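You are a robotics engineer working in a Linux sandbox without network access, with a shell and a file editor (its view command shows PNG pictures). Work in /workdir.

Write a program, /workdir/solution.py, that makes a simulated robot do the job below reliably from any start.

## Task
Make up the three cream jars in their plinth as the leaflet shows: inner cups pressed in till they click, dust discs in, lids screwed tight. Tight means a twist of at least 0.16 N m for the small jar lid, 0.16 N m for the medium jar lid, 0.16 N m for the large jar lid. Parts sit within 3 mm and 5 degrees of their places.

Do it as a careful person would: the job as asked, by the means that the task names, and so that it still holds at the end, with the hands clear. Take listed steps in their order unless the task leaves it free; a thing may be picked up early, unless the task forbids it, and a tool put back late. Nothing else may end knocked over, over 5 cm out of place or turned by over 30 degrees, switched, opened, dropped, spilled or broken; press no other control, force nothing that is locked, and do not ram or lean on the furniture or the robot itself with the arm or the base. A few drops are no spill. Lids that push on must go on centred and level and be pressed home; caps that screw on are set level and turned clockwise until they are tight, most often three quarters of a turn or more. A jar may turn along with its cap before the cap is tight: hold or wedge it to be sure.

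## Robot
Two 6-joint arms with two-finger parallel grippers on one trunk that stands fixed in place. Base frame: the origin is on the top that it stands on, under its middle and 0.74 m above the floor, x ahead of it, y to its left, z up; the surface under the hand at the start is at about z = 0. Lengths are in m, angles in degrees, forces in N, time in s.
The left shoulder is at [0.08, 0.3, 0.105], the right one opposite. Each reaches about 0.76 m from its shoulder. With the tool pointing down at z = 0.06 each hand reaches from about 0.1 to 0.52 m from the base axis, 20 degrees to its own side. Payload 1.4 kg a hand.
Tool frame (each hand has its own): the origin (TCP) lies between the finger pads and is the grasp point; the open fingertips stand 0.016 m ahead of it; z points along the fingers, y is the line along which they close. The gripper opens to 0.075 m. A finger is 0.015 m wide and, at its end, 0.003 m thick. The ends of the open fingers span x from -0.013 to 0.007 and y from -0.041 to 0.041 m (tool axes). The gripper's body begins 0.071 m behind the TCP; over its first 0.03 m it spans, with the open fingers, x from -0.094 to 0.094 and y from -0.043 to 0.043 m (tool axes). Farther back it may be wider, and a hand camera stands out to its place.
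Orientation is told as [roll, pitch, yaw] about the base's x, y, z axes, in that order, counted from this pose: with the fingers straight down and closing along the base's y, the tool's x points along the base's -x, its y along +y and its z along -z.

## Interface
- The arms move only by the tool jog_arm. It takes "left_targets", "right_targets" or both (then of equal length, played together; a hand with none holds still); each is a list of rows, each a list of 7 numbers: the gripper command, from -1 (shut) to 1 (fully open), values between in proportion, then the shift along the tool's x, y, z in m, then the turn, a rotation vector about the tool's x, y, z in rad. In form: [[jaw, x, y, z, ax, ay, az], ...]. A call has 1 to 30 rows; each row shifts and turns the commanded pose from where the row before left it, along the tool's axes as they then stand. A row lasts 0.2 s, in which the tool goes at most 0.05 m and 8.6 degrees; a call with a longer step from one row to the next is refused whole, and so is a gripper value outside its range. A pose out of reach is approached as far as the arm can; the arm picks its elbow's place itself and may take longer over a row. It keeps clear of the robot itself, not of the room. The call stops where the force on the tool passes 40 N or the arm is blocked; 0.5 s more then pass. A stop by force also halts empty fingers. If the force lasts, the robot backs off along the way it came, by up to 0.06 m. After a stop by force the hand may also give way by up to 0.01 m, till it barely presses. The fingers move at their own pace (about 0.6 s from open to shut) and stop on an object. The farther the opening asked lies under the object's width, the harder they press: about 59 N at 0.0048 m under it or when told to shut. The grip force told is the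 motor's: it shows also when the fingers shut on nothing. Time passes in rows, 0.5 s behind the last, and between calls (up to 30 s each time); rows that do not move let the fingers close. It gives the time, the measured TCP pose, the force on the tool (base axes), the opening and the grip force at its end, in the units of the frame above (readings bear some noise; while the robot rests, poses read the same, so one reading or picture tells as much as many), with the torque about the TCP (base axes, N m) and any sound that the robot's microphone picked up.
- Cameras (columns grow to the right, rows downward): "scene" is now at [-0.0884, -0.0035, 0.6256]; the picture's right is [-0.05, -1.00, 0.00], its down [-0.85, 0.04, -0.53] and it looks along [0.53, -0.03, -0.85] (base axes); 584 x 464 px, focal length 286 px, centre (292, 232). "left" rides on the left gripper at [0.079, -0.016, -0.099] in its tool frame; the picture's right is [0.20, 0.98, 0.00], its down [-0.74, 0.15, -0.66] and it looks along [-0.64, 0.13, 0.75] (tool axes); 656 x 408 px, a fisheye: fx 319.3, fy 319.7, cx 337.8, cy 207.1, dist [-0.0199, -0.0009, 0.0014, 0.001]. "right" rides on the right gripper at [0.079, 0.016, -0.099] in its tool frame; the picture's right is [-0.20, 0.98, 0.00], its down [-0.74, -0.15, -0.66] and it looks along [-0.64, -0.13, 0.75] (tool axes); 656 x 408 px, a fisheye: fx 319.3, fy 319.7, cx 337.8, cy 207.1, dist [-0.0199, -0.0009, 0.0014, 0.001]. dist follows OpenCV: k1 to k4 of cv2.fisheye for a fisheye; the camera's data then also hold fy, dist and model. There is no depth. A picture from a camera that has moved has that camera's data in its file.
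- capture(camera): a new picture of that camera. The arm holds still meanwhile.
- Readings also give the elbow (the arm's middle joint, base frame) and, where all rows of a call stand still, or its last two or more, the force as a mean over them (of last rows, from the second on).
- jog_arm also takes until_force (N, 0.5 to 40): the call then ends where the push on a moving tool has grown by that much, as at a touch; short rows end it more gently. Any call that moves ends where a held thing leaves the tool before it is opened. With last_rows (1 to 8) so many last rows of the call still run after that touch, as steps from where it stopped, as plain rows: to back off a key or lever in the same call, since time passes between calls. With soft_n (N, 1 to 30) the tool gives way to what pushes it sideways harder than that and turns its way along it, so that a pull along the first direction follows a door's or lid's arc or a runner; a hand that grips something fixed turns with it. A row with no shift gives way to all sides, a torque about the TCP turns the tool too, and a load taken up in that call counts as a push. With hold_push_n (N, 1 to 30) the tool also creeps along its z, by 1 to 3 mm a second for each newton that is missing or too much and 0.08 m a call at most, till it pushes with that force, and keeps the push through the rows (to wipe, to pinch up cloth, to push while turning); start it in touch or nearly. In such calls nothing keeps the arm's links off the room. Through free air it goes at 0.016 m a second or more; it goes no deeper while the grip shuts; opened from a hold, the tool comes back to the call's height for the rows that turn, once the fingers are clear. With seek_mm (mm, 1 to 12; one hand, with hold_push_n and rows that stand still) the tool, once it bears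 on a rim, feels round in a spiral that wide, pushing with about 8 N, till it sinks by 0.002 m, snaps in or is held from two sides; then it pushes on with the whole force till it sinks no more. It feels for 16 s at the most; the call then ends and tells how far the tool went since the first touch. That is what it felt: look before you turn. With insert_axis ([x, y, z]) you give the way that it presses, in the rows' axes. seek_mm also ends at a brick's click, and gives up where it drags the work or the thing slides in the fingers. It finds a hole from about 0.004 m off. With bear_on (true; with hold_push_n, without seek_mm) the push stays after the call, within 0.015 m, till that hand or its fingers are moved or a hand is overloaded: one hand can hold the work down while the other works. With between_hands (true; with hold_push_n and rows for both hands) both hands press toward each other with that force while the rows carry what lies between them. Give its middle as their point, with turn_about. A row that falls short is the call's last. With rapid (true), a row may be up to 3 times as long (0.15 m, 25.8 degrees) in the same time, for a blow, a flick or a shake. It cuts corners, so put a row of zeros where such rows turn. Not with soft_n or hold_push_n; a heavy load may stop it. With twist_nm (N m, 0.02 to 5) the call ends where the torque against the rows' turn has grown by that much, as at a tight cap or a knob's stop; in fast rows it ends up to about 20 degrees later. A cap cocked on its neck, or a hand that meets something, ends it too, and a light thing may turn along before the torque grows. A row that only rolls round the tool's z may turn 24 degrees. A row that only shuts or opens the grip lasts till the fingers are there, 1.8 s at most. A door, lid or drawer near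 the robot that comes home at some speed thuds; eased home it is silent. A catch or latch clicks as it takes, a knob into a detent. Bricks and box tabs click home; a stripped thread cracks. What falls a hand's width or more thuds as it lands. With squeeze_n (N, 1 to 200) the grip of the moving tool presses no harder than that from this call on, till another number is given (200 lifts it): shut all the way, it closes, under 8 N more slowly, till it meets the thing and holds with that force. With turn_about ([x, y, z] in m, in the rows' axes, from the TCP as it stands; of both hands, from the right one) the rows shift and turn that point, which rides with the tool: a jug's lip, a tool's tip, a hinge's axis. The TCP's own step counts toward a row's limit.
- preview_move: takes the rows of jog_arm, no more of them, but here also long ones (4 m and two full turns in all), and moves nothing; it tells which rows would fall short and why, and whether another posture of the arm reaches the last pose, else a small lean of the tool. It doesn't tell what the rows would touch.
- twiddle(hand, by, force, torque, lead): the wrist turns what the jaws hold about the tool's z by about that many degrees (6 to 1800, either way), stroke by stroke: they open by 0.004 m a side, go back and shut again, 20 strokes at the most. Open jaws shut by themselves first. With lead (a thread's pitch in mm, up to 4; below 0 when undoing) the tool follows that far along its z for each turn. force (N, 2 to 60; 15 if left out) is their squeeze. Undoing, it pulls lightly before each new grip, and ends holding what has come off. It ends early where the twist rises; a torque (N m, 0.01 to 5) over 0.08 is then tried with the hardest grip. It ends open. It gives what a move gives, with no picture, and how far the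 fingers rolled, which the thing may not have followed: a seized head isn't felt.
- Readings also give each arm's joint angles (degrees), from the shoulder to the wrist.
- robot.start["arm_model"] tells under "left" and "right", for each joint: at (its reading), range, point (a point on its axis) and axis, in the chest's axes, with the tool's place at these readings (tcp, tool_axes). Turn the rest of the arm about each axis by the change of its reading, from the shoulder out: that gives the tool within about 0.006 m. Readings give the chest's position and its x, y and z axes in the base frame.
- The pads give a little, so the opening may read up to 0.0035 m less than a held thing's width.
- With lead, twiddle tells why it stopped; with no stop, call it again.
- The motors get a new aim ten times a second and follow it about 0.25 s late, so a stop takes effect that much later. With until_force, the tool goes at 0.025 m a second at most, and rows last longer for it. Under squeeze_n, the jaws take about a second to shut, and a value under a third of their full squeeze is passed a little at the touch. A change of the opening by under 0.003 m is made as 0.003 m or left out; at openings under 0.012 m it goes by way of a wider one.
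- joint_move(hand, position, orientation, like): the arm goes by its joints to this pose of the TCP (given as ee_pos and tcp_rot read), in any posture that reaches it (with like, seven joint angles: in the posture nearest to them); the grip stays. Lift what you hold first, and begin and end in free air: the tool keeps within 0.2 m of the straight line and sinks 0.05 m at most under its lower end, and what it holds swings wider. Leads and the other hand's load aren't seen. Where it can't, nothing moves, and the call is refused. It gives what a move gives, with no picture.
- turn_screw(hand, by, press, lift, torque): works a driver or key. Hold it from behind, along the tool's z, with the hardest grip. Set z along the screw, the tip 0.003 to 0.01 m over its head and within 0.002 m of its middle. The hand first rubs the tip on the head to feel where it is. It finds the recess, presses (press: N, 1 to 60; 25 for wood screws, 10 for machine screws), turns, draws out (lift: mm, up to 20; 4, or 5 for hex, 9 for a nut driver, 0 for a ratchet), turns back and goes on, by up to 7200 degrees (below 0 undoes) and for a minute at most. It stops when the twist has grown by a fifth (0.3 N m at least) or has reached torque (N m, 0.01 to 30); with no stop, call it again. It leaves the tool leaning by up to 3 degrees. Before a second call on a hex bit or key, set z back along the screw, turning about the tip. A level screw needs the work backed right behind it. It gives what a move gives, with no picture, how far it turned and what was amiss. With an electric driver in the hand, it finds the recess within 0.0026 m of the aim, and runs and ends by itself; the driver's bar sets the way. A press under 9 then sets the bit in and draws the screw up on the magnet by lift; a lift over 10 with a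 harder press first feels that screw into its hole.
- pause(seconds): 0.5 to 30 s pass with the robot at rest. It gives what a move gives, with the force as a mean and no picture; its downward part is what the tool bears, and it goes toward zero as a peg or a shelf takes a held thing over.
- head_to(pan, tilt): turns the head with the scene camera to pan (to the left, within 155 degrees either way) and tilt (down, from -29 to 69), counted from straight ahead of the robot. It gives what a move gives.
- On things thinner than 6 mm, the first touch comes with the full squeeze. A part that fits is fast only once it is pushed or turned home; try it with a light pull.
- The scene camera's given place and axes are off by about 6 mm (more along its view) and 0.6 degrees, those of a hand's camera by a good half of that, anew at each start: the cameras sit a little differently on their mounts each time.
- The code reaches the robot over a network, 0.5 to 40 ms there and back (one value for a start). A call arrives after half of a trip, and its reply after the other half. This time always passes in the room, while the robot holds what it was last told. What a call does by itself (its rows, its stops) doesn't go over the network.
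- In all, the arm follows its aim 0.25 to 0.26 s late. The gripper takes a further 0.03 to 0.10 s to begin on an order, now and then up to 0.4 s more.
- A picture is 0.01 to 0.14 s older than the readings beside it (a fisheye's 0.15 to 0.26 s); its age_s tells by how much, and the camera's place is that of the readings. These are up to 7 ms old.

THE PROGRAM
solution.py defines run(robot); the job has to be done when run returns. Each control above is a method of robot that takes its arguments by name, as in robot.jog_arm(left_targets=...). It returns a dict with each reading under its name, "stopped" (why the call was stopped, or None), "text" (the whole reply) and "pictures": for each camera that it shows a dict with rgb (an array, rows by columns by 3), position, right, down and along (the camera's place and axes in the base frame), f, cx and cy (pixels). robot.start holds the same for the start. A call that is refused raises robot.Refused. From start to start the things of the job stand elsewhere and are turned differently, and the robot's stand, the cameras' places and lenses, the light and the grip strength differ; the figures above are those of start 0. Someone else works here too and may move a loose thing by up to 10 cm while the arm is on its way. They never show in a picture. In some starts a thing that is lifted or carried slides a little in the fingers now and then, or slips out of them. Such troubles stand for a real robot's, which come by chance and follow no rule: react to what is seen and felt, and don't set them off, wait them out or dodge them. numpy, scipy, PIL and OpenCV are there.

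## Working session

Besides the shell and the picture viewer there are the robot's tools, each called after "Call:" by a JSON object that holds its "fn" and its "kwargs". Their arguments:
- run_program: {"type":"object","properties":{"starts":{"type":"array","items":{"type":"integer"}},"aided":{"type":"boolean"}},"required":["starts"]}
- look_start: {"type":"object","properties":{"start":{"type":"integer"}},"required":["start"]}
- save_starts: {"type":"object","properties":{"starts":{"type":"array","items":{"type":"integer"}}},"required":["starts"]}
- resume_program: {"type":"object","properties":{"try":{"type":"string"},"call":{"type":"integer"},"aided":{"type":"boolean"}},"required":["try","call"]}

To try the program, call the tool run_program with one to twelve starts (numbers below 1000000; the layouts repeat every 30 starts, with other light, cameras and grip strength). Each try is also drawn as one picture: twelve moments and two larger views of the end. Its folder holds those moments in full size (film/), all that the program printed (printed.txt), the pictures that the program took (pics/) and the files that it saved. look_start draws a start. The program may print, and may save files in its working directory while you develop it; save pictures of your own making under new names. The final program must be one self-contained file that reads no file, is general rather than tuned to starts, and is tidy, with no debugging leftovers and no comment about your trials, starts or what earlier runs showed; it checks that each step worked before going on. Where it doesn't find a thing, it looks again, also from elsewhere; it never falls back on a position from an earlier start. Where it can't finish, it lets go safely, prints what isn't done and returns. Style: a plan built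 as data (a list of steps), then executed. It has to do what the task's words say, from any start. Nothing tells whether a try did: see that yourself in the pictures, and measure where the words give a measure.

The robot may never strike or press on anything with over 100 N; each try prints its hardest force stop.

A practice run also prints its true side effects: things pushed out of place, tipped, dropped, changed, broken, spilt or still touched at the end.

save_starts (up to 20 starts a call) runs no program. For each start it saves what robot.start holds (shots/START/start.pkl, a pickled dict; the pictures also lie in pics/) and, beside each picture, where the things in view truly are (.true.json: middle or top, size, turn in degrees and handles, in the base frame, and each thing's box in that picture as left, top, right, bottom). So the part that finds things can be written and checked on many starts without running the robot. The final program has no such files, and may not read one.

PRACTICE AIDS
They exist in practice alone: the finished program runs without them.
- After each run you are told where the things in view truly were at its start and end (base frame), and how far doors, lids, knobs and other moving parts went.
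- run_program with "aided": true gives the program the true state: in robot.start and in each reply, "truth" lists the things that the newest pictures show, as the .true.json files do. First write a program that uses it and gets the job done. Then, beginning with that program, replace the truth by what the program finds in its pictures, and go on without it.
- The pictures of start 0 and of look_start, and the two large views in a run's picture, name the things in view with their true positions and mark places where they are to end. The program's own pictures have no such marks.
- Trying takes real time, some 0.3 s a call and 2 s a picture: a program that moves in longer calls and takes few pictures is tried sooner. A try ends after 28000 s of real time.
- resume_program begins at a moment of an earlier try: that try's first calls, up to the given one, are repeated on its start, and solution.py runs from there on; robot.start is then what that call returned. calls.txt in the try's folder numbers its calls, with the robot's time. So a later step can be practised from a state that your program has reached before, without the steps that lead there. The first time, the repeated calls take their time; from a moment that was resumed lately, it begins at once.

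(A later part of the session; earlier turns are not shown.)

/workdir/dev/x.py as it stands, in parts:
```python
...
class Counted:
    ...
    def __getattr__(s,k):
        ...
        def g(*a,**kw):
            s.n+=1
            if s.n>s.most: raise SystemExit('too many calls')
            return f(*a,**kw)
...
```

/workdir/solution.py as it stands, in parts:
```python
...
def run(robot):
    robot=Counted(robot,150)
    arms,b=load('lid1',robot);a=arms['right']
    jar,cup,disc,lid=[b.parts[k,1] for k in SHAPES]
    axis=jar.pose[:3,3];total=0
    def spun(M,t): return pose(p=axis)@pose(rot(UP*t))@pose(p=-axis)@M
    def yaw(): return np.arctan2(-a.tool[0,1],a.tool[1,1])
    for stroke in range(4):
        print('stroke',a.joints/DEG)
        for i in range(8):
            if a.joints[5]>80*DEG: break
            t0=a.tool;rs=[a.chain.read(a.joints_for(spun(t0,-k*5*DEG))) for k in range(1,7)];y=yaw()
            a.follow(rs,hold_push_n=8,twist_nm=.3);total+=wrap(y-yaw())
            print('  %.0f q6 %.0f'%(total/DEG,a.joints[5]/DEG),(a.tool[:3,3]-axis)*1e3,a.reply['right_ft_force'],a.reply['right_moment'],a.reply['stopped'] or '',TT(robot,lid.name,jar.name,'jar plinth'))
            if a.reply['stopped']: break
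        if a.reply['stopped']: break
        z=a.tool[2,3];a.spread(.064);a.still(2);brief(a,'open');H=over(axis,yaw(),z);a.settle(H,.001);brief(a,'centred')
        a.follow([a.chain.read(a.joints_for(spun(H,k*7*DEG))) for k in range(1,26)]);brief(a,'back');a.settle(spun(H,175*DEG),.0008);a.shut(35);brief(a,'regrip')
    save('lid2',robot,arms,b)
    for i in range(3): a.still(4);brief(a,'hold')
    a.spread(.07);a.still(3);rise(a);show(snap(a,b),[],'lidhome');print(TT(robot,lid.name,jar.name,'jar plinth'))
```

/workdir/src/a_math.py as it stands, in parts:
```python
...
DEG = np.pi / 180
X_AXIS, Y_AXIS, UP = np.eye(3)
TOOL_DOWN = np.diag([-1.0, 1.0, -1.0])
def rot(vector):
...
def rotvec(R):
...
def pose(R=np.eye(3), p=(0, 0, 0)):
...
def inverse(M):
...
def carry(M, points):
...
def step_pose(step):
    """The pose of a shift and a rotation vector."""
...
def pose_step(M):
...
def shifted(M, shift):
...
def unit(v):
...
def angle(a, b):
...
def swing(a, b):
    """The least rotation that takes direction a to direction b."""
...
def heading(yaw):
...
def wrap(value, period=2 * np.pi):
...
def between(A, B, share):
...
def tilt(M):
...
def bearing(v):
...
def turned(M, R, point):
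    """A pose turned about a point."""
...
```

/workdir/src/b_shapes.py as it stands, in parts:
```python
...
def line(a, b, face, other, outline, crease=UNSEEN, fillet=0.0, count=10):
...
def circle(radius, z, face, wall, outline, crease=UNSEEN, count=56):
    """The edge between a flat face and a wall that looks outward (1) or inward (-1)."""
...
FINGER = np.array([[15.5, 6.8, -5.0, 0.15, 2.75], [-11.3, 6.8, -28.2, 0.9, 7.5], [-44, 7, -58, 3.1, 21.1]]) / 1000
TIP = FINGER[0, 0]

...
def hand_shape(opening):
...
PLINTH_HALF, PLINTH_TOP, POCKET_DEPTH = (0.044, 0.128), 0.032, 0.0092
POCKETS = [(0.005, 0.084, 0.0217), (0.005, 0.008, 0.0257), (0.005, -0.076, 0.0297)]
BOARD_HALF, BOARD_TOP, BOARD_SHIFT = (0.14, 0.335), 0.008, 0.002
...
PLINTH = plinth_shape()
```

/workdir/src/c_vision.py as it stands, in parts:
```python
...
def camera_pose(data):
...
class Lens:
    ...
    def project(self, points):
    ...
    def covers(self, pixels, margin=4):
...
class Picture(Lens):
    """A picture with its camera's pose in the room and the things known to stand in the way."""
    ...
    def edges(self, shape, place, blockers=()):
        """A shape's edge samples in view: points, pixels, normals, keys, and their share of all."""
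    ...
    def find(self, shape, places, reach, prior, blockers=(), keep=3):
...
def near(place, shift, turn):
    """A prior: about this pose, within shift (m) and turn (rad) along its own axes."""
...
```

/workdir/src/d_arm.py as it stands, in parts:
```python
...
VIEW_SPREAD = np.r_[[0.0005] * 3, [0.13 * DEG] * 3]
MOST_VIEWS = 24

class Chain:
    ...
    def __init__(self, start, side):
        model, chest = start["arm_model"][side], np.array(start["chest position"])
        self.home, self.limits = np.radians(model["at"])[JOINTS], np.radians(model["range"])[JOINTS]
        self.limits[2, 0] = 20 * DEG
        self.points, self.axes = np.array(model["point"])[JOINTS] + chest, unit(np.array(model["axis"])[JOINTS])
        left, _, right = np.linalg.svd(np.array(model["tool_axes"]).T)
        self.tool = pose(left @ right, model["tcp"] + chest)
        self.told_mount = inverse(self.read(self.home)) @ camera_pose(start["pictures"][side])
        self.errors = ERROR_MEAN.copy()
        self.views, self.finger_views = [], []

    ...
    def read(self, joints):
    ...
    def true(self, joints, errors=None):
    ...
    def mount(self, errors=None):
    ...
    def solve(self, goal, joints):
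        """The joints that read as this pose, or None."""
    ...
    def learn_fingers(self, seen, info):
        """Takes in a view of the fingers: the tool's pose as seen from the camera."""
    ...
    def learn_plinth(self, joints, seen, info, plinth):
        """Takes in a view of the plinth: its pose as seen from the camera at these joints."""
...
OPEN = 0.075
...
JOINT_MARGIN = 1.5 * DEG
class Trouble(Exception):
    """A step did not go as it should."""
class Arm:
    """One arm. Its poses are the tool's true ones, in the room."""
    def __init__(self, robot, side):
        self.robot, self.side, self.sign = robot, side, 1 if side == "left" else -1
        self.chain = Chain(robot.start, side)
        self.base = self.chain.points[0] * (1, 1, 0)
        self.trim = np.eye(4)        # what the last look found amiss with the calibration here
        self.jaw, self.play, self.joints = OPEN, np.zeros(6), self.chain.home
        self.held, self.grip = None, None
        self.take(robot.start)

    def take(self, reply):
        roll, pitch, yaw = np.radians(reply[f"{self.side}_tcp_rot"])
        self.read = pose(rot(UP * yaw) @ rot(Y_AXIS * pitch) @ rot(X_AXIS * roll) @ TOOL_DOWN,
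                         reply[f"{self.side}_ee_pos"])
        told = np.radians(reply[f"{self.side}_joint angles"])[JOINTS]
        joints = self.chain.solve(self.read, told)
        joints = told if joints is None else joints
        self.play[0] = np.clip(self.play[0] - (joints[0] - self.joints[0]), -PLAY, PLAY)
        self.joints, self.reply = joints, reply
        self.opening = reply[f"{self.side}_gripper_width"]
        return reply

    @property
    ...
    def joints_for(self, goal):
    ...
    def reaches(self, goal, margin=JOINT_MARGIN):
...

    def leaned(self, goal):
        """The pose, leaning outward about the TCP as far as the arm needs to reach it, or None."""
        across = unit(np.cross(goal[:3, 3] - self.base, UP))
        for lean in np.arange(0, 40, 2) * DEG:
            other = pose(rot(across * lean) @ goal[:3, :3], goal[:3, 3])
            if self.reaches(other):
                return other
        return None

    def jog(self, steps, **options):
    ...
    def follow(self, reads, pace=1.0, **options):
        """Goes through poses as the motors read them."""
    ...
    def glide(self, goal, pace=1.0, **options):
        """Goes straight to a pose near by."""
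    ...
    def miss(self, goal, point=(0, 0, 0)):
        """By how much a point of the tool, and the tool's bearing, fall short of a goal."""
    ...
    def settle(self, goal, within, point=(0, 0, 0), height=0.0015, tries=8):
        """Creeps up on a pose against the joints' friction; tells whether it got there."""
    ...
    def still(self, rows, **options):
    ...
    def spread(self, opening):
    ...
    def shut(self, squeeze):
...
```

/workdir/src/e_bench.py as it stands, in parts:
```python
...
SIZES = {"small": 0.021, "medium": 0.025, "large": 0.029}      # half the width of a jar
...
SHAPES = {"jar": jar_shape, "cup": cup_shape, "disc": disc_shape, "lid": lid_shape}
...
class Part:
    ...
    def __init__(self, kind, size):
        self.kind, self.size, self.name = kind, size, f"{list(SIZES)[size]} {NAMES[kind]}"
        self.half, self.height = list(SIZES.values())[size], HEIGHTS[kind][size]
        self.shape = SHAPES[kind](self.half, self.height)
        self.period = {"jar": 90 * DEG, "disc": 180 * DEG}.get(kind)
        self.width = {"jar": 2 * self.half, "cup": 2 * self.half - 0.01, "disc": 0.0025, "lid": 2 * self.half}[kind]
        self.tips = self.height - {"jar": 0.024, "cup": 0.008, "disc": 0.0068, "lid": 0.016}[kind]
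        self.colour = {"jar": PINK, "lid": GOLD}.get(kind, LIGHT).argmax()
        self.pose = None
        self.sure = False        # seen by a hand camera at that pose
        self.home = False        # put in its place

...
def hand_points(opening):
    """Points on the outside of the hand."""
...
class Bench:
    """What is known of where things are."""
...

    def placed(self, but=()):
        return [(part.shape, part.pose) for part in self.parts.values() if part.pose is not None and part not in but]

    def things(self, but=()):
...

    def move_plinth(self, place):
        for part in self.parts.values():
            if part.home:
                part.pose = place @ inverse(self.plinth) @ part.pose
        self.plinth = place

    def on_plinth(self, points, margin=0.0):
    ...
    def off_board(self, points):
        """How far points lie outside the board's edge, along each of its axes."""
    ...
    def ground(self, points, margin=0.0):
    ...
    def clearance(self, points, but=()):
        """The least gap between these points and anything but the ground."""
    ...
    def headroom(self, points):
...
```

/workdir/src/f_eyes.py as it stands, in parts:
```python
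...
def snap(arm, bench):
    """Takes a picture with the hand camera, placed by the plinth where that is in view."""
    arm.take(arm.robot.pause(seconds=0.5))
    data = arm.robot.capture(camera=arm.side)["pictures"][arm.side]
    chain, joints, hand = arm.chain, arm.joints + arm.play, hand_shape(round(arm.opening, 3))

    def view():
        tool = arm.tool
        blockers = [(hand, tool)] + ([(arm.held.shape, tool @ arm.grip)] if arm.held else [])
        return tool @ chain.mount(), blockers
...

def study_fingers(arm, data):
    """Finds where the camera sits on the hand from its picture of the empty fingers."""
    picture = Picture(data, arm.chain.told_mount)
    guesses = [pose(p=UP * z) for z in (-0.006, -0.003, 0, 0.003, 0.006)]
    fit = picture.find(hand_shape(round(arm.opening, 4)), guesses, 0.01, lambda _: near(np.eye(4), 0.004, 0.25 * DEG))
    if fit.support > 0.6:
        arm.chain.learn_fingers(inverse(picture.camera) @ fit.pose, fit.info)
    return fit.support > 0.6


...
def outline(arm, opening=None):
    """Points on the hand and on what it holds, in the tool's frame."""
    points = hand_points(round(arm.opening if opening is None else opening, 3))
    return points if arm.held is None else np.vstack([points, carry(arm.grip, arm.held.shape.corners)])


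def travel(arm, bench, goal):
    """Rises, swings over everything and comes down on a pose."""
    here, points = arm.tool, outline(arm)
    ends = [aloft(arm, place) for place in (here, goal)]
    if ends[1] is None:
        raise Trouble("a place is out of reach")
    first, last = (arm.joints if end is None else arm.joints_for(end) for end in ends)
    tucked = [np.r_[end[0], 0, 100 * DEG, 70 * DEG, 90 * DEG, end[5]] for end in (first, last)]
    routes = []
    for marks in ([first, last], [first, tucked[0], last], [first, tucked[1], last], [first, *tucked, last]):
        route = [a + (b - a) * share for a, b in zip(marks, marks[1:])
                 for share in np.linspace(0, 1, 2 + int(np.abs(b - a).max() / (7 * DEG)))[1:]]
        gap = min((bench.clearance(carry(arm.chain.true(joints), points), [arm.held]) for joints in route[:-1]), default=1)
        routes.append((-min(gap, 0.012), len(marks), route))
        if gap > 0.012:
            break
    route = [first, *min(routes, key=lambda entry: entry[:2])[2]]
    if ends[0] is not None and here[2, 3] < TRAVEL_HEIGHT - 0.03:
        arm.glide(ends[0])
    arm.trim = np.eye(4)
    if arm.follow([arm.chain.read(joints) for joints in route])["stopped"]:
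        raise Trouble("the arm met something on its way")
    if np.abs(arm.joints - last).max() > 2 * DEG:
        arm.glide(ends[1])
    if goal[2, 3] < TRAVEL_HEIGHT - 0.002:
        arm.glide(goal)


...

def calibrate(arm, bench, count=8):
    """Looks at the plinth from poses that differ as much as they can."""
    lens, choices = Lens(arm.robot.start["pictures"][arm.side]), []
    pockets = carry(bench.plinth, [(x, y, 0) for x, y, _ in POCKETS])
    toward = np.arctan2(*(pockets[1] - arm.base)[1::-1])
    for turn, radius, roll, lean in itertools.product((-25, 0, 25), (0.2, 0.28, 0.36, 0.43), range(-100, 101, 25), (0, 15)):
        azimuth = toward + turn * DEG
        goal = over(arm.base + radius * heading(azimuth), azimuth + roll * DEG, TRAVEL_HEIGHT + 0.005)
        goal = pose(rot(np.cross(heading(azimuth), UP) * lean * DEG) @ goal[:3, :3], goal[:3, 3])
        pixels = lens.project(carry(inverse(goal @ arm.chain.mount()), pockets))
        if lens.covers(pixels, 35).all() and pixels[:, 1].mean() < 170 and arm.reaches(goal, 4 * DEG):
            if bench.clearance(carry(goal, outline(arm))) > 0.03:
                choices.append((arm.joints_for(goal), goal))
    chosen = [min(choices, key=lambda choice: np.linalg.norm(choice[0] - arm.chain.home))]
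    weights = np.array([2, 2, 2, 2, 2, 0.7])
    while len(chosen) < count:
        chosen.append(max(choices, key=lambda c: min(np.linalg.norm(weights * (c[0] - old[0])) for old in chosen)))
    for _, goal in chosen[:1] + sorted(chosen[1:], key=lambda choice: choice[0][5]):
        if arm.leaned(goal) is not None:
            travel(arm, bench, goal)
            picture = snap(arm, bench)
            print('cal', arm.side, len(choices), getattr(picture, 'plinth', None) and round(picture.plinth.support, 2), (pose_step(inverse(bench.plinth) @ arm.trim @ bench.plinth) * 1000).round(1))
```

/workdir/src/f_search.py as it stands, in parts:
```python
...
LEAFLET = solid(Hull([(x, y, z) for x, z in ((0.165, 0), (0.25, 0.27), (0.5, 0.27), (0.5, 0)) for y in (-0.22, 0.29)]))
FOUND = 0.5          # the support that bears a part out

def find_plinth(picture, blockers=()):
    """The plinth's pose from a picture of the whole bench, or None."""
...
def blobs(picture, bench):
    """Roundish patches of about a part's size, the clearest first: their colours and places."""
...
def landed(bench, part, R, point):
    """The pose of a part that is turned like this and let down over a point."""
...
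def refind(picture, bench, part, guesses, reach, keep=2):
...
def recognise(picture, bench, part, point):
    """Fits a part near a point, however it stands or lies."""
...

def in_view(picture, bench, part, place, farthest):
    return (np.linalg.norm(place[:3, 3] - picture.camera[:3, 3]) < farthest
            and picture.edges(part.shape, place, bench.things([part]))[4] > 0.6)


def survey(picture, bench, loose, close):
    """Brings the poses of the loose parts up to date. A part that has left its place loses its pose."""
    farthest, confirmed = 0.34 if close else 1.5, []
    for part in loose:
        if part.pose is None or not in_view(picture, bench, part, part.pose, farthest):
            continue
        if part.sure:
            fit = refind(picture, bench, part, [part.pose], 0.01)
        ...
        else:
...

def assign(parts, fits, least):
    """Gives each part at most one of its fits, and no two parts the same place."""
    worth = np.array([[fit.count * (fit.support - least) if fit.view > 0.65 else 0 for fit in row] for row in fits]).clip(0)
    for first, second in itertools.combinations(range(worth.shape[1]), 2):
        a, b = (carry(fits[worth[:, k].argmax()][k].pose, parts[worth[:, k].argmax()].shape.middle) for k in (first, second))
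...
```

```bash
cd /workdir; git init -q . 2>/dev/null; python3 - <<'E'
s=open('src/f_search.py').read()
a=s.index("def survey(");b=s.index("def assign(")
s=s[:a]+'''def survey(picture, bench, loose, anywhere=False):
    """Brings the loose parts in a hand camera's picture up to date, and gives those that it shows."""
    shown, hints = [], []
    for part in loose:
        if part.pose is not None and in_view(picture, bench, part, part.pose):
            fit = refind(picture, bench, part, [part.pose], 0.01) if part.sure else None
            if fit and fit.support > FOUND:
                part.pose = fit.pose
                shown.append(part)
            else:
                hints.append((part.colour, part.middle))
                part.pose, part.sure = None, False
    if any(part.pose is None for part in loose):
        patches = hints + [(colour, point) for colour, point in blobs(picture, bench)
                           if np.linalg.norm(point - picture.camera[:3, 3]) < SIGHT
                           and (anywhere or not bench.on_plinth(point, -0.004))]
        for part in seek(picture, bench, [part for part in loose if part not in shown], patches, FOUND, 8 if anywhere else 3):
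            part.sure = True
            shown.append(part)
    return shown


def seek(picture, bench, sought, patches, least, spare):
    """Matches parts with the patches of a picture that no other part accounts for; gives those matched."""
    known = [part for part in bench.parts.values() if part.pose is not None and part not in sought and not part.home]
    kept, matches = {part: part.pose for part in sought}, []
    for part in sought:
        part.pose = None
    for colour in {part.colour for part in sought if kept[part] is None}:
        parts, points = [part for part in sought if part.colour == colour], []
        for shade, point in patches:
            if (shade == colour and all(np.linalg.norm(point - other.middle) > other.half + 0.008 for other in known)
                    and all(np.linalg.norm(point[:2] - other[:2]) > 0.012 for other in points)):
                points.append(point)
        fits = [[recognise(picture, bench, part, point) for point in points[:len(parts) + spare]] for part in parts]
        matches += assign(parts, fits, [least + 0.1 * (kept[part] is not None) for part in parts])
    for part in sought:
        part.pose = kept[part]
    for part, fit in matches:
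        part.pose = fit.pose
    return [part for part, _ in matches]


'''+s[b:]
s=s.replace('''    worth = np.array([[fit.count * (fit.support - least) if fit.view > 0.65 else 0 for fit in row] for row in fits]).clip(0)
''','''    worth = np.array([[fit.count * (fit.support - bar) * (fit.view > 0.65) for fit in row]
                      for row, bar in zip(fits, least)]).clip(0)
''')
s=s.replace('''def in_view(picture, bench, part, place, farthest):
    return (np.linalg.norm(place[:3, 3] - picture.camera[:3, 3]) < farthest
            and picture.edges(part.shape, place, bench.things([part]))[4] > 0.6)''','''def in_view(picture, bench, part, place):
    return (np.linalg.norm(place[:3, 3] - picture.camera[:3, 3]) < SIGHT - 0.03
            and picture.edges(part.shape, place, bench.things([part]))[4] > 0.8)''')
s=s.replace("FOUND = 0.5          # the support that bears a part out","FOUND = 0.56         # the support that bears a loose part out\nSIGHT = 0.34         # how far a hand camera tells parts apart")
open('src/f_search.py','w').write(s)

s=open('src/e_bench.py').read()
s=s.replace('''        self.colour =''','''        self.squeeze = {"jar": 25, "cup": 10, "disc": 15, "lid": 35}[kind]
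        self.colour =''')
s=s.replace('''    def placed(self''','''    def loose(self):
        return [part for part in self.parts.values() if not part.home]

    def stack(self, part):
        """The parts of the same jar."""
        return [self.parts[kind, part.size] for kind in SHAPES]

    def placed(self''')
open('src/e_bench.py','w').write(s)

s=open('src/d_arm.py').read()
s=s.replace('''        self.held, self.grip = None, None
''','''        self.held, self.grip = None, None       # the part in the fingers and its pose in the tool's frame
        self.snaps = 0
''')
s=s.replace('''        self.opening = reply[f"{self.side}_gripper_width"]
''','''        self.opening = reply[f"{self.side}_gripper_width"]
        self.snaps += any(line.startswith("heard") and "snap" in line for line in reply["text"].splitlines())
''')
s=s.replace('''    def leaned(self, goal):
        """The pose, leaning outward about the TCP as far as the arm needs to reach it, or None."""
        across = unit(np.cross(goal[:3, 3] - self.base, UP))
        for lean in np.arange(0, 40, 2) * DEG:
            other = pose(rot(across * lean) @ goal[:3, :3], goal[:3, 3])
            if self.reaches(other):
                return other
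        return None
''','''    def azimuth(self, point):
        return bearing(point - self.base)

    def leaned(self, goal, pivot=None, most=44 * DEG):
        """The pose, leaning outward about a point as far as the arm needs to reach it, or None."""
        across = np.cross(heading(self.azimuth(goal[:3, 3])), UP)
        for lean in np.r_[0:6 * DEG:DEG, 6 * DEG:44 * DEG:2 * DEG]:
            other = turned(goal, rot(across * lean), goal[:3, 3] if pivot is None else pivot)
            if lean <= most and self.reaches(other):
                return other
        return None
''')
open('src/d_arm.py','w').write(s)
E
rm src/f_eyes.py.bak 2>/dev/null; mv src/f_eyes.py dev/f_eyes_old.py
cat > src/g_moves.py <<'E'
from f_search import *
# ---------------------------------------------------------------- getting about

TRAVEL_HEIGHT = 0.13
TRAVEL_GAP = 0.012


def over(point, yaw, height):
    return pose(rot(UP * yaw) @ TOOL_DOWN, (point[0], point[1], height))


def yaw_of(tool):
    return bearing(np.cross(tool[:3, 1], UP))


def backed(tool, distance):
    return tool @ pose(p=-UP * distance)


def outline(arm):
    """Points on the hand and on what it holds, in the tool's frame."""
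    points = hand_points(round(arm.opening, 3))
    return points if arm.held is None else np.vstack([points, carry(arm.grip, arm.held.shape.corners)])


def aloft(arm, goal):
    """The pose at travelling height over a goal, or None."""
    height = max(TRAVEL_HEIGHT, 0.094 + outline(arm)[:, 2].max())
    return arm.leaned(shifted(goal, UP * max(0.0, height - goal[2, 3])))


def clear_way(arm, bench, goal):
    """Whether a pose is near by, with nothing in the straight way to it."""
    here, points = arm.tool, outline(arm)
    step = pose_step(inverse(here) @ goal)
    if np.linalg.norm(step[:3]) > 0.12 or np.linalg.norm(step[3:]) > 45 * DEG:
        return False
    marks = [between(here, goal, share) for share in np.linspace(0, 1, 9)[1:]]
    return all(arm.reaches(mark, 0.0) and bench.clearance(carry(mark, points)) > 0.008 for mark in marks)


def swing_route(arm, bench, first, last):
    """Joint angles along the freest way between two postures, drawing the hand in if need be."""
    points, routes = outline(arm), []
    tucked = [np.r_[end[0], 0, 100 * DEG, 70 * DEG, 90 * DEG, end[5]] for end in (first, last)]
    for marks in ([first, last], [first, tucked[0], last], [first, tucked[1], last], [first, *tucked, last]):
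        route = [a + (b - a) * share for a, b in zip(marks, marks[1:])
                 for share in np.linspace(0, 1, 2 + int(np.abs(b - a).max() / (7 * DEG)))[1:]]
        if bench.plinth is None:
            routes.append((-len(marks), route))
            continue
        gap = min((bench.clearance(carry(arm.chain.true(joints), points)) for joints in route[:-1]), default=1)
        routes.append((-min(gap, TRAVEL_GAP), route))
        if gap > TRAVEL_GAP:
            break
    return min(routes, key=lambda entry: entry[0])[1]


def travel(arm, bench, goal):
    """Goes to a pose: straight where that is free, else up, over everything and down."""
    if goal is None:
        raise Trouble("a place is out of reach")
    if bench.plinth is None or not clear_way(arm, bench, goal):
        ends = [aloft(arm, place) for place in (arm.tool, goal)]
        if ends[1] is None:
            raise Trouble("a place is out of reach")
        first, last = (arm.joints if end is None else arm.joints_for(end) for end in ends)
        route = [first, *swing_route(arm, bench, first, last)]
        if ends[0] is not None and arm.tool[2, 3] < TRAVEL_HEIGHT - 0.03:
            arm.glide(ends[0])
        arm.trim = np.eye(4)
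        if arm.follow([arm.chain.read(joints) for joints in route])["stopped"]:
            raise Trouble("the arm met something on its way")
        if np.abs(arm.joints - last).max() > 2 * DEG:
            arm.glide(ends[1])
        if ends[1][2, 3] < goal[2, 3] + 0.002:
            return
    if arm.glide(goal, 0.7)["stopped"]:
        raise Trouble("the hand met something on its way")


def withdraw(arm, clear, further=0.02):
    """Draws the tool back along its axis until it is clear of a part, and then a little further."""
    for distance in (clear, further):
        goal = arm.leaned(backed(arm.tool, distance), carry(arm.tool, UP * (TIP - distance)))
        arm.glide(backed(arm.tool, distance) if goal is None else goal, 0.5)


def park(arm, bench):
    out = arm.sign * 62 * DEG
    goal = arm.leaned(over(arm.base + 0.19 * heading(out), out, 0.15))
    if np.linalg.norm(arm.tool[:3, 3] - goal[:3, 3]) > 0.025:
        travel(arm, bench, goal)


def lookout(arm, point, yaw=None):
    """A pose at travelling height from which the hand camera sees a point well, or None."""
    yaw = arm.azimuth(point) if yaw is None else yaw
    for drawn_in in (0, 0.04, 0.08, 0.12, -0.04, -0.08):
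        spot = point - drawn_in * heading(arm.azimuth(point))
        goal = arm.leaned(over(spot, yaw, TRAVEL_HEIGHT + 0.004), np.r_[spot[:2], 0.02], 24 * DEG)
        if goal is not None:
            return goal
    return None


# ---------------------------------------------------------------- looking with a hand camera


def snap(arm, bench):
    """Takes a picture with the hand camera, placed by the plinth where that is in view."""
    arm.take(arm.robot.pause(seconds=0.5))
    picture = Picture(arm.robot.capture(camera=arm.side)["pictures"][arm.side], arm.tool @ arm.chain.mount())
    mount_picture(arm, picture)
    fit = sight_plinth(picture, bench, rough=len(arm.chain.views) < 3)
    if fit is not None:
        anchor(arm, bench, inverse(picture.camera) @ fit.pose, fit.info)
        mount_picture(arm, picture)
    return picture


def mount_picture(arm, picture):
    tool = arm.tool
    picture.camera, picture.blockers = tool @ arm.chain.mount(), [(hand_shape(round(arm.opening, 3)), tool)]
    if arm.held:
        picture.blockers.append((arm.held.shape, tool @ arm.grip))


def sight_plinth(picture, bench, rough):
    others = bench.placed()
    if len(picture.edges(PLINTH, bench.plinth, others)[0]) < 60:
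        return None
    for reach, turns, least in [(0.008, [0], 0.45), (0.04, np.arange(-10.5, 11, 3.5), 0.5)][rough:]:
        guesses = [bench.plinth @ pose(rot(UP * turn * DEG)) for turn in turns]
        fit = picture.find(PLINTH, guesses, reach, lambda guess: near(guess, 0.02, 0.1), others)
        if fit.support > least and fit.count > 45 and fit.breadth > 0.06:
            return picture.fit(PLINTH, fit.pose, near(fit.pose, 0.02, 0.1), others, (2, 1.5))
    return None


def anchor(arm, bench, seen, info):
    """Squares the arm's calibration with a sight of the plinth, or notes that the plinth has moved."""
    chain, joints = arm.chain, arm.joints + arm.play

    def amiss(slack):
        step = pose_step(inverse(bench.plinth) @ chain.true(joints) @ chain.mount() @ seen)
        return np.linalg.solve(info + np.diag((slack * VIEW_SPREAD) ** -2), info @ step)

    step = amiss(np.array([20, 20, 2, 2, 2, 20]))
    if len(chain.views) >= CALIBRATION_VIEWS - 2 and (np.hypot(*step[:2]) > 0.004 or abs(step[5]) > 1.2 * DEG):
        bench.move_plinth(bench.plinth @ step_pose(step * [1, 1, 0, 0, 0, 1]))
    elif all(np.linalg.norm(joints - old[0]) > 12 * DEG for old in chain.views):
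        chain.learn_plinth(joints, seen, info, bench.plinth)
    arm.trim = bench.plinth @ inverse(step_pose(amiss(np.array([4, 4, 2, 2, 2, 4])))) @ inverse(bench.plinth)


def study_fingers(arm, data):
    """Finds where the camera sits on the hand from its picture of the empty fingers."""
    picture = Picture(data, arm.chain.told_mount)
    guesses = [pose(p=UP * z) for z in (-0.006, -0.003, 0, 0.003, 0.006)]
    fit = picture.find(hand_shape(round(arm.opening, 4)), guesses, 0.01, lambda _: near(np.eye(4), 0.004, 0.25 * DEG))
    if fit.support > 0.6:
        arm.chain.learn_fingers(inverse(picture.camera) @ fit.pose, fit.info)
    return fit.support > 0.6


def study_grip(arm, picture):
    """Finds how the held part sits in the fingers; tells whether it could."""
    part, tool = arm.held, arm.tool
    picture.blockers, bite = picture.blockers[:1], UP * (TIP - BITE)

    def pinched(guess):
        about = near(guess, 0.003, 5 * DEG)

        def prior(place):
            grip = inverse(tool) @ place
            return np.r_[about(place), (grip[:3, 3] + grip[:3, 2] * part.tips)[1] / 0.001, grip[1, 2] / (2 * DEG)]
        return prior

    for reach, turns in ((0.004, [0]), (0.012, range(-40, 41, 10))):
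        guesses = [tool @ turned(arm.grip, rot(Y_AXIS * turn * DEG), bite) for turn in turns]
        fit = picture.find(part.shape, guesses, reach, pinched)
        if fit.support > 0.6:
            break
    if fit.support > 0.42:
        arm.grip = inverse(tool) @ fit.pose
    mount_picture(arm, picture)
    return fit.support > 0.42


def calibration_poses(arm, bench):
    """Poses that show the plinth and differ as much as they can."""
    lens, choices = Lens(arm.robot.start["pictures"][arm.side]), []
    pockets = carry(bench.plinth, [(x, y, 0) for x, y, _ in POCKETS])
    for turn, radius, roll, lean in itertools.product((-25, 0, 25), (0.2, 0.28, 0.36, 0.43), range(-100, 101, 25), (0, 15)):
        azimuth = arm.azimuth(pockets[1]) + turn * DEG
        goal = over(arm.base + radius * heading(azimuth), azimuth + roll * DEG, TRAVEL_HEIGHT + 0.005)
        goal = turned(goal, rot(np.cross(heading(azimuth), UP) * lean * DEG), goal[:3, 3])
        pixels = lens.project(carry(inverse(goal @ arm.chain.mount()), pockets))
        if (lens.covers(pixels, 35).all() and pixels[:, 1].mean() < 170 and arm.reaches(goal, 4 * DEG)
                and bench.clearance(carry(goal, outline(arm))) > 0.03):
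            choices.append((arm.joints_for(goal), goal))
    chosen = sorted(choices, key=lambda choice: np.linalg.norm(choice[0] - arm.chain.home))[:1]
    weights = np.array([2, 2, 2, 2, 2, 0.7])
    while len(chosen) < min(CALIBRATION_VIEWS, len(choices)):
        chosen.append(max(choices, key=lambda c: min(np.linalg.norm(weights * (c[0] - old[0])) for old in chosen)))
    return [goal for _, goal in chosen[:1] + sorted(chosen[1:], key=lambda choice: choice[0][5])]
E
sed -i 's/^MOST_VIEWS = 24/CALIBRATION_VIEWS, MOST_VIEWS = 8, 24/' src/d_arm.py
sed -i 's/^TIP = FINGER\[0, 0\]/TIP = FINGER[0, 0]\nBITE = 0.006         # how far behind the tips the fingers bear on a part/' src/b_shapes.py
cat > src/h_grasps.py <<'E'
from g_moves import *
# ---------------------------------------------------------------- choosing grasps and places

MOST_TILT = 40 * DEG         # of the tool
# How far over its seat a part begins to enter.
ENTRY = {"jar": lambda part: POCKET_DEPTH, "cup": lambda part: part.height - 0.0015,
         "disc": lambda part: 0.0062, "lid": lambda part: 0.01}


@dataclass
class Grasp:
    arm: Arm
    hold: np.ndarray         # the tool's pose in the part's frame
    settled: np.ndarray      # the same once the fingers have squared the part up
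    opening: float
    direct: bool             # whether the part can go to its seat like this


def hold_pose(part, yaw, pitch=0.0, roll=0.0):
    height = part.tips + BITE
    if abs(pitch) > 110 * DEG:
        height = min(height, 0.012) - 0.002
    elif part.kind == "disc":
        height += 0.004 * abs(np.sin(pitch)) + 0.005 * abs(np.sin(roll))
    R = rot(UP * yaw) @ TOOL_DOWN @ rot(Y_AXIS * pitch) @ rot(X_AXIS * roll)
    return backed(pose(R, UP * height), TIP - BITE)


def depth(part, hold):
    """How far the tool must draw back for its tips to be clear of the part."""
    return TIP - carry(inverse(hold), part.shape.corners)[:, 2].min()


def free_room(bench, tool, opening, but, backs=(0.0, 0.015)):
    """The least gap to other things as the hand comes down on a pose."""
    points = [carry(backed(tool, back), hand_points(round(opening, 3))) for back in backs]
    return min(bench.headroom(points[0]) + 0.004, *(bench.clearance(there, but) for there in points))


def holds(part):
    """Ways to take a part as (pitch, roll, yaw), in groups from the best to the worst."""
    yaws = np.arange(0, 359, part.period / DEG if part.period else 15) * DEG
    rolls = (0, 8, 16) if part.period else (0,)
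    pitches = (0, 8, 16, 24, 32) if part.kind == "disc" else (0, 8, 16, 24, 32, 40, 52, 58, 70, 90, 142, 148, 160, 180)
    for pitch, roll in sorted(itertools.product(pitches, rolls), key=lambda pair: pair[0] + 1.5 * pair[1]):
        yield [(p * DEG, r * DEG, yaw) for p in {pitch, -pitch} for r in {roll, -roll} for yaw in yaws]


def best_grasp(arm, bench, part, shunned=(), least=0.003):
    """The best way for an arm to take a part as it lies, with its cost, or None."""
    found = []
    for rank, group in enumerate(holds(part)):
        for pitch, roll, yaw in group:
            hold = hold_pose(part, yaw, pitch, roll)
            tool = part.pose @ hold
            slant = angle(tool[:3, 2], -UP)
            if slant > MOST_TILT or any(other is arm and np.linalg.norm(pose_step(inverse(tool) @ old)) < 0.4
                                        for other, old in shunned):
                continue
            joints = arm.joints_for(tool)
            if arm.chain.room(joints) < 2 * JOINT_MARGIN or not arm.reaches(backed(tool, min(0.02, depth(part, hold)))):
                continue
            for slack in (0.018, 0.012):
                opening = min(OPEN, part.width + slack)
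                room = free_room(bench, tool, opening, [part])
                if room > least:
                    cost = (rank + 400 * max(0, 0.009 - room) + 0.4 * abs(joints[5]) + 60 * (0.018 - slack)
                            + 0.3 * abs(joints[5] - arm.joints[5]) + 2 * max(0, 8 * DEG - arm.chain.room(joints)) + slant)
                    found.append((cost, Grasp(arm, hold, hold_pose(part, yaw, pitch), opening, pitch == 0)))
                if room > 0.009:
                    break
        if found and min(cost for cost, _ in found) < rank + 2:
            break
    return min(found, key=lambda entry: entry[0], default=None)


def tool_at_seat(bench, part, grip, yaw, rise=0.0):
    return bench.seat(part) @ pose(rot(UP * yaw), UP * rise) @ inverse(grip)


def seating(arm, bench, part, grip):
    """The best turn at which an arm brings a part to its seat, with its cost, or None."""
    found = []
    for yaw in np.arange(0, 359, 90 if part.kind == "jar" else 10) * DEG:
        seated, entering = (tool_at_seat(bench, part, grip, yaw, rise) for rise in (0, ENTRY[part.kind](part) + 0.003))
        if not arm.reaches(seated):
            continue
        able = arm.leaned(entering, carry(entering, grip[:3, 3]), 6 * DEG)
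        room = free_room(bench, seated, part.width + 0.01, bench.stack(part), (0.0,))
        if able is not None and room > 0.002:
            joints = arm.joints_for(able)
            roll = abs(joints[5] + 95 * DEG) if part.kind == "lid" else 0.2 * abs(joints[5])
            found.append((roll + 60 * angle(able[:3, 2], entering[:3, 2]) + 400 * max(0, 0.008 - room)
                          + 12 * max(0, 7 * DEG - arm.chain.room(joints)), yaw))
    return min(found, default=None)


def free_spots(bench, part, arms):
    """Flat places with room for a part that all these arms reach, the best first."""
    ring = np.array([(part.half * 1.3) * heading(turn * DEG) + UP * z for turn in range(0, 360, 30) for z in (0.012, 0.025)])
    found = []
    for x, y in itertools.product(np.arange(0.09, 0.47, 0.015), np.arange(-0.36, 0.361, 0.015)):
        spot = np.array([x, y, 0.0])
        radii = [np.linalg.norm(spot - arm.base) for arm in arms]
        if 0.22 < min(radii) and max(radii) < 0.44 and abs(bench.off_board(spot).max()) > part.half + 0.008:
            room = bench.clearance(spot + ring, [part])
            if room > 0.008:
                found.append((max(0, 0.04 - room) + 0.5 * max(0, max(radii) - 0.36) + 0.03 * abs(x - 0.22), spot))
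    return [spot for _, spot in sorted(found, key=lambda entry: entry[0])]


def setting_down(arm, bench, taker):
    """The tool's pose that puts the held part down within the taker's reach, as upright as can be."""
    part, grip = arm.held, arm.grip
    spots = free_spots(bench, part, [arm, taker])[:60:3]
    pitch = np.arctan2(grip[0, 2], -grip[2, 2])
    for left_over in np.array([0, 10, 20, 90, 100, 110, 180]) * DEG:
        slant = pitch - np.sign(pitch) * left_over
        if abs(slant) > MOST_TILT:
            continue
        for spot in spots:
            found = []
            for yaw in np.arange(0, 359, 20) * DEG:
                R = over(spot, yaw, 0)[:3, :3] @ rot(Y_AXIS * slant) @ grip[:3, :3]
                tool = landed(bench, part, swing(R[:, 2], UP) @ R if left_over == 0 else R, spot) @ inverse(grip)
                joints = arm.joints_for(shifted(tool, UP * 0.02))
                if arm.chain.room(joints) > JOINT_MARGIN and arm.reaches(tool):
                    room = free_room(bench, tool, part.width + 0.014, [part])
                    if room > 0.004:
                        found.append((400 * max(0, 0.012 - room) + 0.4 * abs(joints[5] - arm.joints[5])
                                      + 6 * max(0, 10 * DEG - arm.chain.room(joints)), tool))
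            if found:
                return min(found, key=lambda entry: entry[0])[1]
    return None


def roll_range(arm, axis, height):
    """The longest run of yaws, in clockwise order, at which the upright tool reaches a point."""
    yaws = arm.azimuth(axis) + np.arange(120, -121, -5) * DEG
    runs = [list(run) for able, run in itertools.groupby(yaws, lambda yaw: arm.reaches(over(axis, yaw, height), 2 * DEG)) if able]
    return max(runs, key=len, default=[])
E
cat > src/i_cell.py <<'E'
from h_grasps import *
# ---------------------------------------------------------------- finding, taking and putting down


class Cell:
    """The robot at its bench. One arm works at a time, while the other is parked."""

    def __init__(self, robot):
        self.robot, self.bench = robot, Bench()
        self.arms = [Arm(robot, side) for side in ("left", "right")]
        self.decoys, self.shunned = [], []      # places that held nothing, grasps that failed

    def go(self, arm, goal):
        for other in self.arms:
            if other is not arm:
                park(other, self.bench)
        travel(arm, self.bench, goal)

    def scene(self):
        for arm in self.arms:
            park(arm, self.bench)
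        data = self.robot.capture(camera="scene")["pictures"]["scene"]
        return Picture(data, camera_pose(data))

    def overview(self):
        """Looks for the parts that no hand camera has placed in a picture of the whole bench."""
        bench, picture = self.bench, self.scene()
        sought = [part for part in bench.loose() if not part.sure]
        for part in sought:
            part.pose = None
        patches = [(colour, point) for colour, point in blobs(picture, bench) if not bench.on_plinth(point, -0.004)
                   and all(np.linalg.norm(point[:2] - decoy[:2]) > 0.02 for decoy in self.decoys)]
        seek(picture, bench, sought, patches, 0.35, 8)

    def look(self, arm, anywhere=False):
        picture = snap(arm, self.bench)
        return survey(picture, self.bench, [part for part in self.bench.loose() if part is not arm.held], anywhere)

    def nearest(self, point):
        return min(self.arms, key=lambda arm: np.linalg.norm(point - arm.base))

    def sweep(self, part):
        """Looks for a part all over the bench with the hand cameras."""
        spots = [carry(self.bench.plinth, (-0.02, y, 0)) for y in (0.08, -0.08)]
        for arm in self.arms:
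            spots += [arm.base + radius * heading(-arm.sign * turn * DEG) for radius, turns in
                      ((0.36, (-35, -5, 25, 55, 75)), (0.17, (85, 45, 0, -45))) for turn in turns]
        for spot in spots:
            arm = self.nearest(spot)
            goal = lookout(arm, spot)
            if goal is not None and self.bench.clearance(carry(goal, outline(arm))) > TRAVEL_GAP:
                self.go(arm, goal)
                if part in self.look(arm, anywhere=True):
                    return
        self.decoys.clear()
        raise Trouble("it is nowhere to be seen")

    def seaters(self, part):
        """The arms that can put a part in its place, the best first."""
        grip, seat = inverse(hold_pose(part, 0.0)), self.bench.seat(part)[:3, 3]
        options = [(seating(arm, self.bench, part, grip), arm) for arm in self.arms]
        costs = {arm: option[0] + 20 * np.linalg.norm(seat - arm.base) for option, arm in options if option}
        if not costs:
            raise Trouble("its place is out of reach")
        return [arm for arm in sorted(costs, key=costs.get) if costs[arm] < min(costs.values()) + 1.5]

    def choose(self, part, seaters):
        """The best grasp by either arm, or None."""
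        for least in (0.003, -0.001):
            options = [best_grasp(arm, self.bench, part, self.shunned, least) for arm in self.arms]
            options = [(cost + 4 * (grasp.arm not in seaters or not grasp.direct), grasp) for cost, grasp in filter(None, options)]
            if options:
                return min(options, key=lambda option: option[0])[1]
        return None

    def approach(self, part, seaters):
        """Brings a hand just over a part that it has seen from there, and gives the grasp."""
        for attempt in range(6):
            if part.pose is None and attempt < 4:
                self.overview()
            if part.pose is None:
                self.sweep(part)
            spot, grasp = part.middle, self.choose(part, seaters)
            arm = grasp.arm if grasp else self.nearest(spot)
            self.go(arm, lookout(arm, spot, grasp and yaw_of(part.pose @ grasp.hold)))
            if arm.jaw < OPEN:
                arm.spread(OPEN)
            if part not in self.look(arm, self.bench.on_plinth(spot)) and not part.sure:
                self.decoys.append(spot)
                part.pose = None
                continue
            grasp = self.choose(part, seaters)
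            if grasp is None:
                self.shunned.clear()
                raise Trouble("no hand can get at it")
            if grasp.arm is arm and np.linalg.norm(part.middle - spot) < 0.04 and self.poise(part, grasp):
                return grasp
        raise Trouble("it is never where it was seen")

    def poise(self, part, grasp):
        """Looks at a part from close over its grasp; tells whether it is still there."""
        arm, tool, before = grasp.arm, part.pose @ grasp.hold, part.pose
        self.go(arm, arm.leaned(backed(tool, depth(part, grasp.hold) + 0.02), tool[:3, 3]))
        picture = snap(arm, self.bench)
        fit = refind(picture, self.bench, part, [part.pose], 0.006)
        if fit.support < 0.5 or np.linalg.norm(fit.pose[:3, 3] - before[:3, 3]) > 0.012:
            part.pose, part.sure = None, False
            survey(picture, self.bench, self.bench.loose())
            return False
        spin = 0.0 if part.period else rotvec(before[:3, :3].T @ fit.pose[:3, :3])[2]
        part.pose = fit.pose @ pose(rot(-UP * spin))
        return True

    def take(self, part, grasp):
        """Shuts the poised hand on a part and lifts it."""
        arm, tool, bite = grasp.arm, part.pose @ grasp.hold, UP * (TIP - BITE)
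        clear = depth(part, grasp.hold) + 0.005
        self.shunned.append((arm, tool))
        arm.spread(grasp.opening)
        above = arm.leaned(backed(tool, clear), carry(tool, UP * (TIP - clear)))
        if above is None:
            raise Trouble("it is out of reach")
        arm.glide(above, 0.5)
        arm.settle(above, 0.0012, bite, 0.003, tries=4)
        for _ in range(2):
            if not arm.glide(tool, 0.3, until_force=10)["stopped"]:
                break
        if np.linalg.norm(arm.miss(tool, bite)[0]) > 0.007:
            withdraw(arm, clear)
            raise Trouble("the fingers met something on the way down")
        arm.settle(tool, 0.0012, bite, 0.001, tries=5)
        arm.shut(part.squeeze)
        if not part.width - 0.0075 < arm.opening < part.width + 0.004 or arm.opening < 0.0012:
            arm.spread(grasp.opening)
            withdraw(arm, clear)
            raise Trouble("the fingers did not shut on it")
        self.shunned.pop()
        self.decoys.clear()
        arm.held, arm.grip, part.pose, part.sure = part, inverse(grasp.settled), None, False
        lifted = arm.leaned(shifted(arm.tool, UP * 0.04))
        arm.glide(shifted(arm.tool, UP * 0.04) if lifted is None else lifted, 0.5)

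    def check_hold(self, arm):
        """Raises Trouble if the held part has left the fingers."""
        if arm.opening < max(0.0012, arm.held.width - 0.012):
            arm.held = None
            arm.spread(OPEN)
            arm.still(5)
            self.look(arm)
            raise Trouble("it slipped out of the fingers")

    def see_hold(self, arm):
        """Takes a picture and finds the held part in it; gives the picture and whether it was found."""
        self.check_hold(arm)
        picture = snap(arm, self.bench)
        self.check_hold(arm)
        return picture, study_grip(arm, picture)

    def release(self, arm, slack=0.012):
        part, clear = arm.held, depth(arm.held, inverse(arm.grip)) + 0.004
        part.pose, arm.held = arm.tool @ arm.grip, None
        arm.spread(part.width + slack)
        arm.still(2)
        withdraw(arm, clear)

    def set_down(self, arm, taker):
        """Puts the held part on a free place where the taker can get it."""
        part, tool = arm.held, setting_down(arm, self.bench, taker)
        if tool is None:
            raise Trouble("there is no free place to put it down")
        seen = arm.leaned(shifted(tool, UP * 0.07), carry(tool, arm.grip[:3, 3]))
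        self.go(arm, seen)
        picture, _ = self.see_hold(arm)
        survey(picture, self.bench, [other for other in self.bench.loose() if other is not part and other.pose is not None])
        tool = setting_down(arm, self.bench, taker)
        self.go(arm, None if tool is None else arm.leaned(shifted(tool, UP * 0.02)))
        self.check_hold(arm)
        arm.glide(shifted(tool, UP * 0.004), 0.3)
        for _ in range(3):
            if carry(arm.tool @ arm.grip, part.shape.corners)[:, 2].min() > self.bench.ground(tool[:3, 3]) + 0.001:
                arm.glide(tool, 0.3, until_force=8)
        self.release(arm, 0.016)
        if tilt(part.pose) < 30 * DEG:
            part.pose = landed(self.bench, part, swing(part.pose[:3, 2], UP) @ part.pose[:3, :3], part.middle)
            part.sure = True

    def fetch(self, part):
        """Gets a part square into a hand that can put it in its place, and gives that arm."""
        seaters = self.seaters(part)
        for _ in range(6):
            grasp = self.approach(part, seaters)
            arm = grasp.arm
            self.take(part, grasp)
            _, seen = self.see_hold(arm)
            if seen and arm in seaters and angle(arm.grip[:3, 2], -UP) < 7 * DEG:
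                return arm
            self.set_down(arm, arm if arm in seaters else seaters[0])
        raise Trouble("it would not sit square in the hand")

    def let_go(self):
        """Leaves both hands empty, open and clear of the work."""
        for arm in self.arms:
            if arm.held is not None:
                try:
                    self.check_hold(arm)
                    self.set_down(arm, arm)
                except Trouble:
                    pass
E
cat > src/j_steps.py <<'E'
from i_cell import *
# ---------------------------------------------------------------- the steps


def find_bench(cell):
    """Finds the plinth, and the parts roughly."""
    bench, data = cell.bench, cell.robot.start["pictures"]["scene"]
    plinth = find_plinth(Picture(data, camera_pose(data)))
    for pan, pitch in ((0, 58), (0, 66), (20, 55), (-20, 55)):
        if plinth is None:
            cell.robot.head_to(pan=pan, tilt=pitch)
            plinth = find_plinth(cell.scene())
    if plinth is None:
        raise Trouble("the plinth is nowhere to be seen")
    bench.plinth, bench.board = plinth, plinth @ pose(p=(BOARD_SHIFT, 0, -PLINTH_TOP))
    cell.overview()


def calibrate(cell, arm):
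    """Learns where an arm's fingers and camera truly are."""
    fingers = arm.chain.finger_views or study_fingers(arm, cell.robot.start["pictures"][arm.side])
    for goal in calibration_poses(arm, cell.bench):
        if arm.leaned(goal) is not None:
            cell.go(arm, arm.leaned(goal))
            if not fingers:
                arm.take(cell.robot.pause(seconds=0.5))
                fingers = study_fingers(arm, cell.robot.capture(camera=arm.side)["pictures"][arm.side])
            snap(arm, cell.bench)
    if not fingers or len(arm.chain.views) < CALIBRATION_VIEWS / 2:
        raise Trouble("the hand camera does not make out the fingers and the plinth")


def sight_jar(picture, bench, jar):
    """Finds where a jar stands in its pocket."""
    prior = near(bench.seat(jar), (0.001, 0.001, 0.0003), (0.3 * DEG, 0.3 * DEG, 2 * DEG))
    fit = picture.find(jar.shape, [bench.seat(jar)], 0.003, lambda _: prior, bench.things([jar]))
    if fit.support > 0.45 and fit.count > 20:
        jar.pose = fit.pose


def line_up(cell, arm, yaw):
    """Brings the held part just over its entry, by what the hand camera shows of both."""
    bench, part = cell.bench, arm.held
    entry = ENTRY[part.kind](part)

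    def above(rise):
        tool = tool_at_seat(bench, part, arm.grip, yaw, entry + rise)
        return arm.leaned(tool, carry(tool, arm.grip[:3, 3]))

    cell.go(arm, above(0.022))
    for attempt in range(5):
        picture, seen = cell.see_hold(arm)
        if part.kind != "jar":
            sight_jar(picture, bench, bench.stack(part)[0])
        goal = above(0.003)
        if not seen or goal is None or angle(arm.grip[:3, 2], -UP) > 10 * DEG:
            raise Trouble("it has slid askew in the fingers")
        shift, turn = arm.miss(goal, arm.grip[:3, 3])
        if attempt and np.hypot(*shift[:2]) < 0.0005 + 0.0002 * attempt and turn < 1.5 * DEG:
            return
        if not attempt:
            arm.settle(above(0.018), 0.0015, arm.grip[:3, 3], 0.004, tries=2)
            arm.glide(goal, 0.3)
        arm.settle(goal, 0.0005, arm.grip[:3, 3], tries=6)


def height_over_seat(bench, part, place):
    return place[2, 3] - bench.seat(part)[2, 3]


def lower(cell, arm, feel):
    """Lets the held part down with a light push; tells whether it went in."""
    part, axis = arm.held, list(-arm.grip[:3, 2])
    slack = {"jar": 0.004, "cup": part.height - 0.016, "disc": 0.003, "lid": 0.0065}[part.kind]
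    options = {"seek_mm": 3} if feel else {}
    arm.still(int(ENTRY[part.kind](part) / 0.002) + 5, hold_push_n=4, insert_axis=axis, **options)
    if height_over_seat(cell.bench, part, arm.tool @ arm.grip) > slack and not feel:
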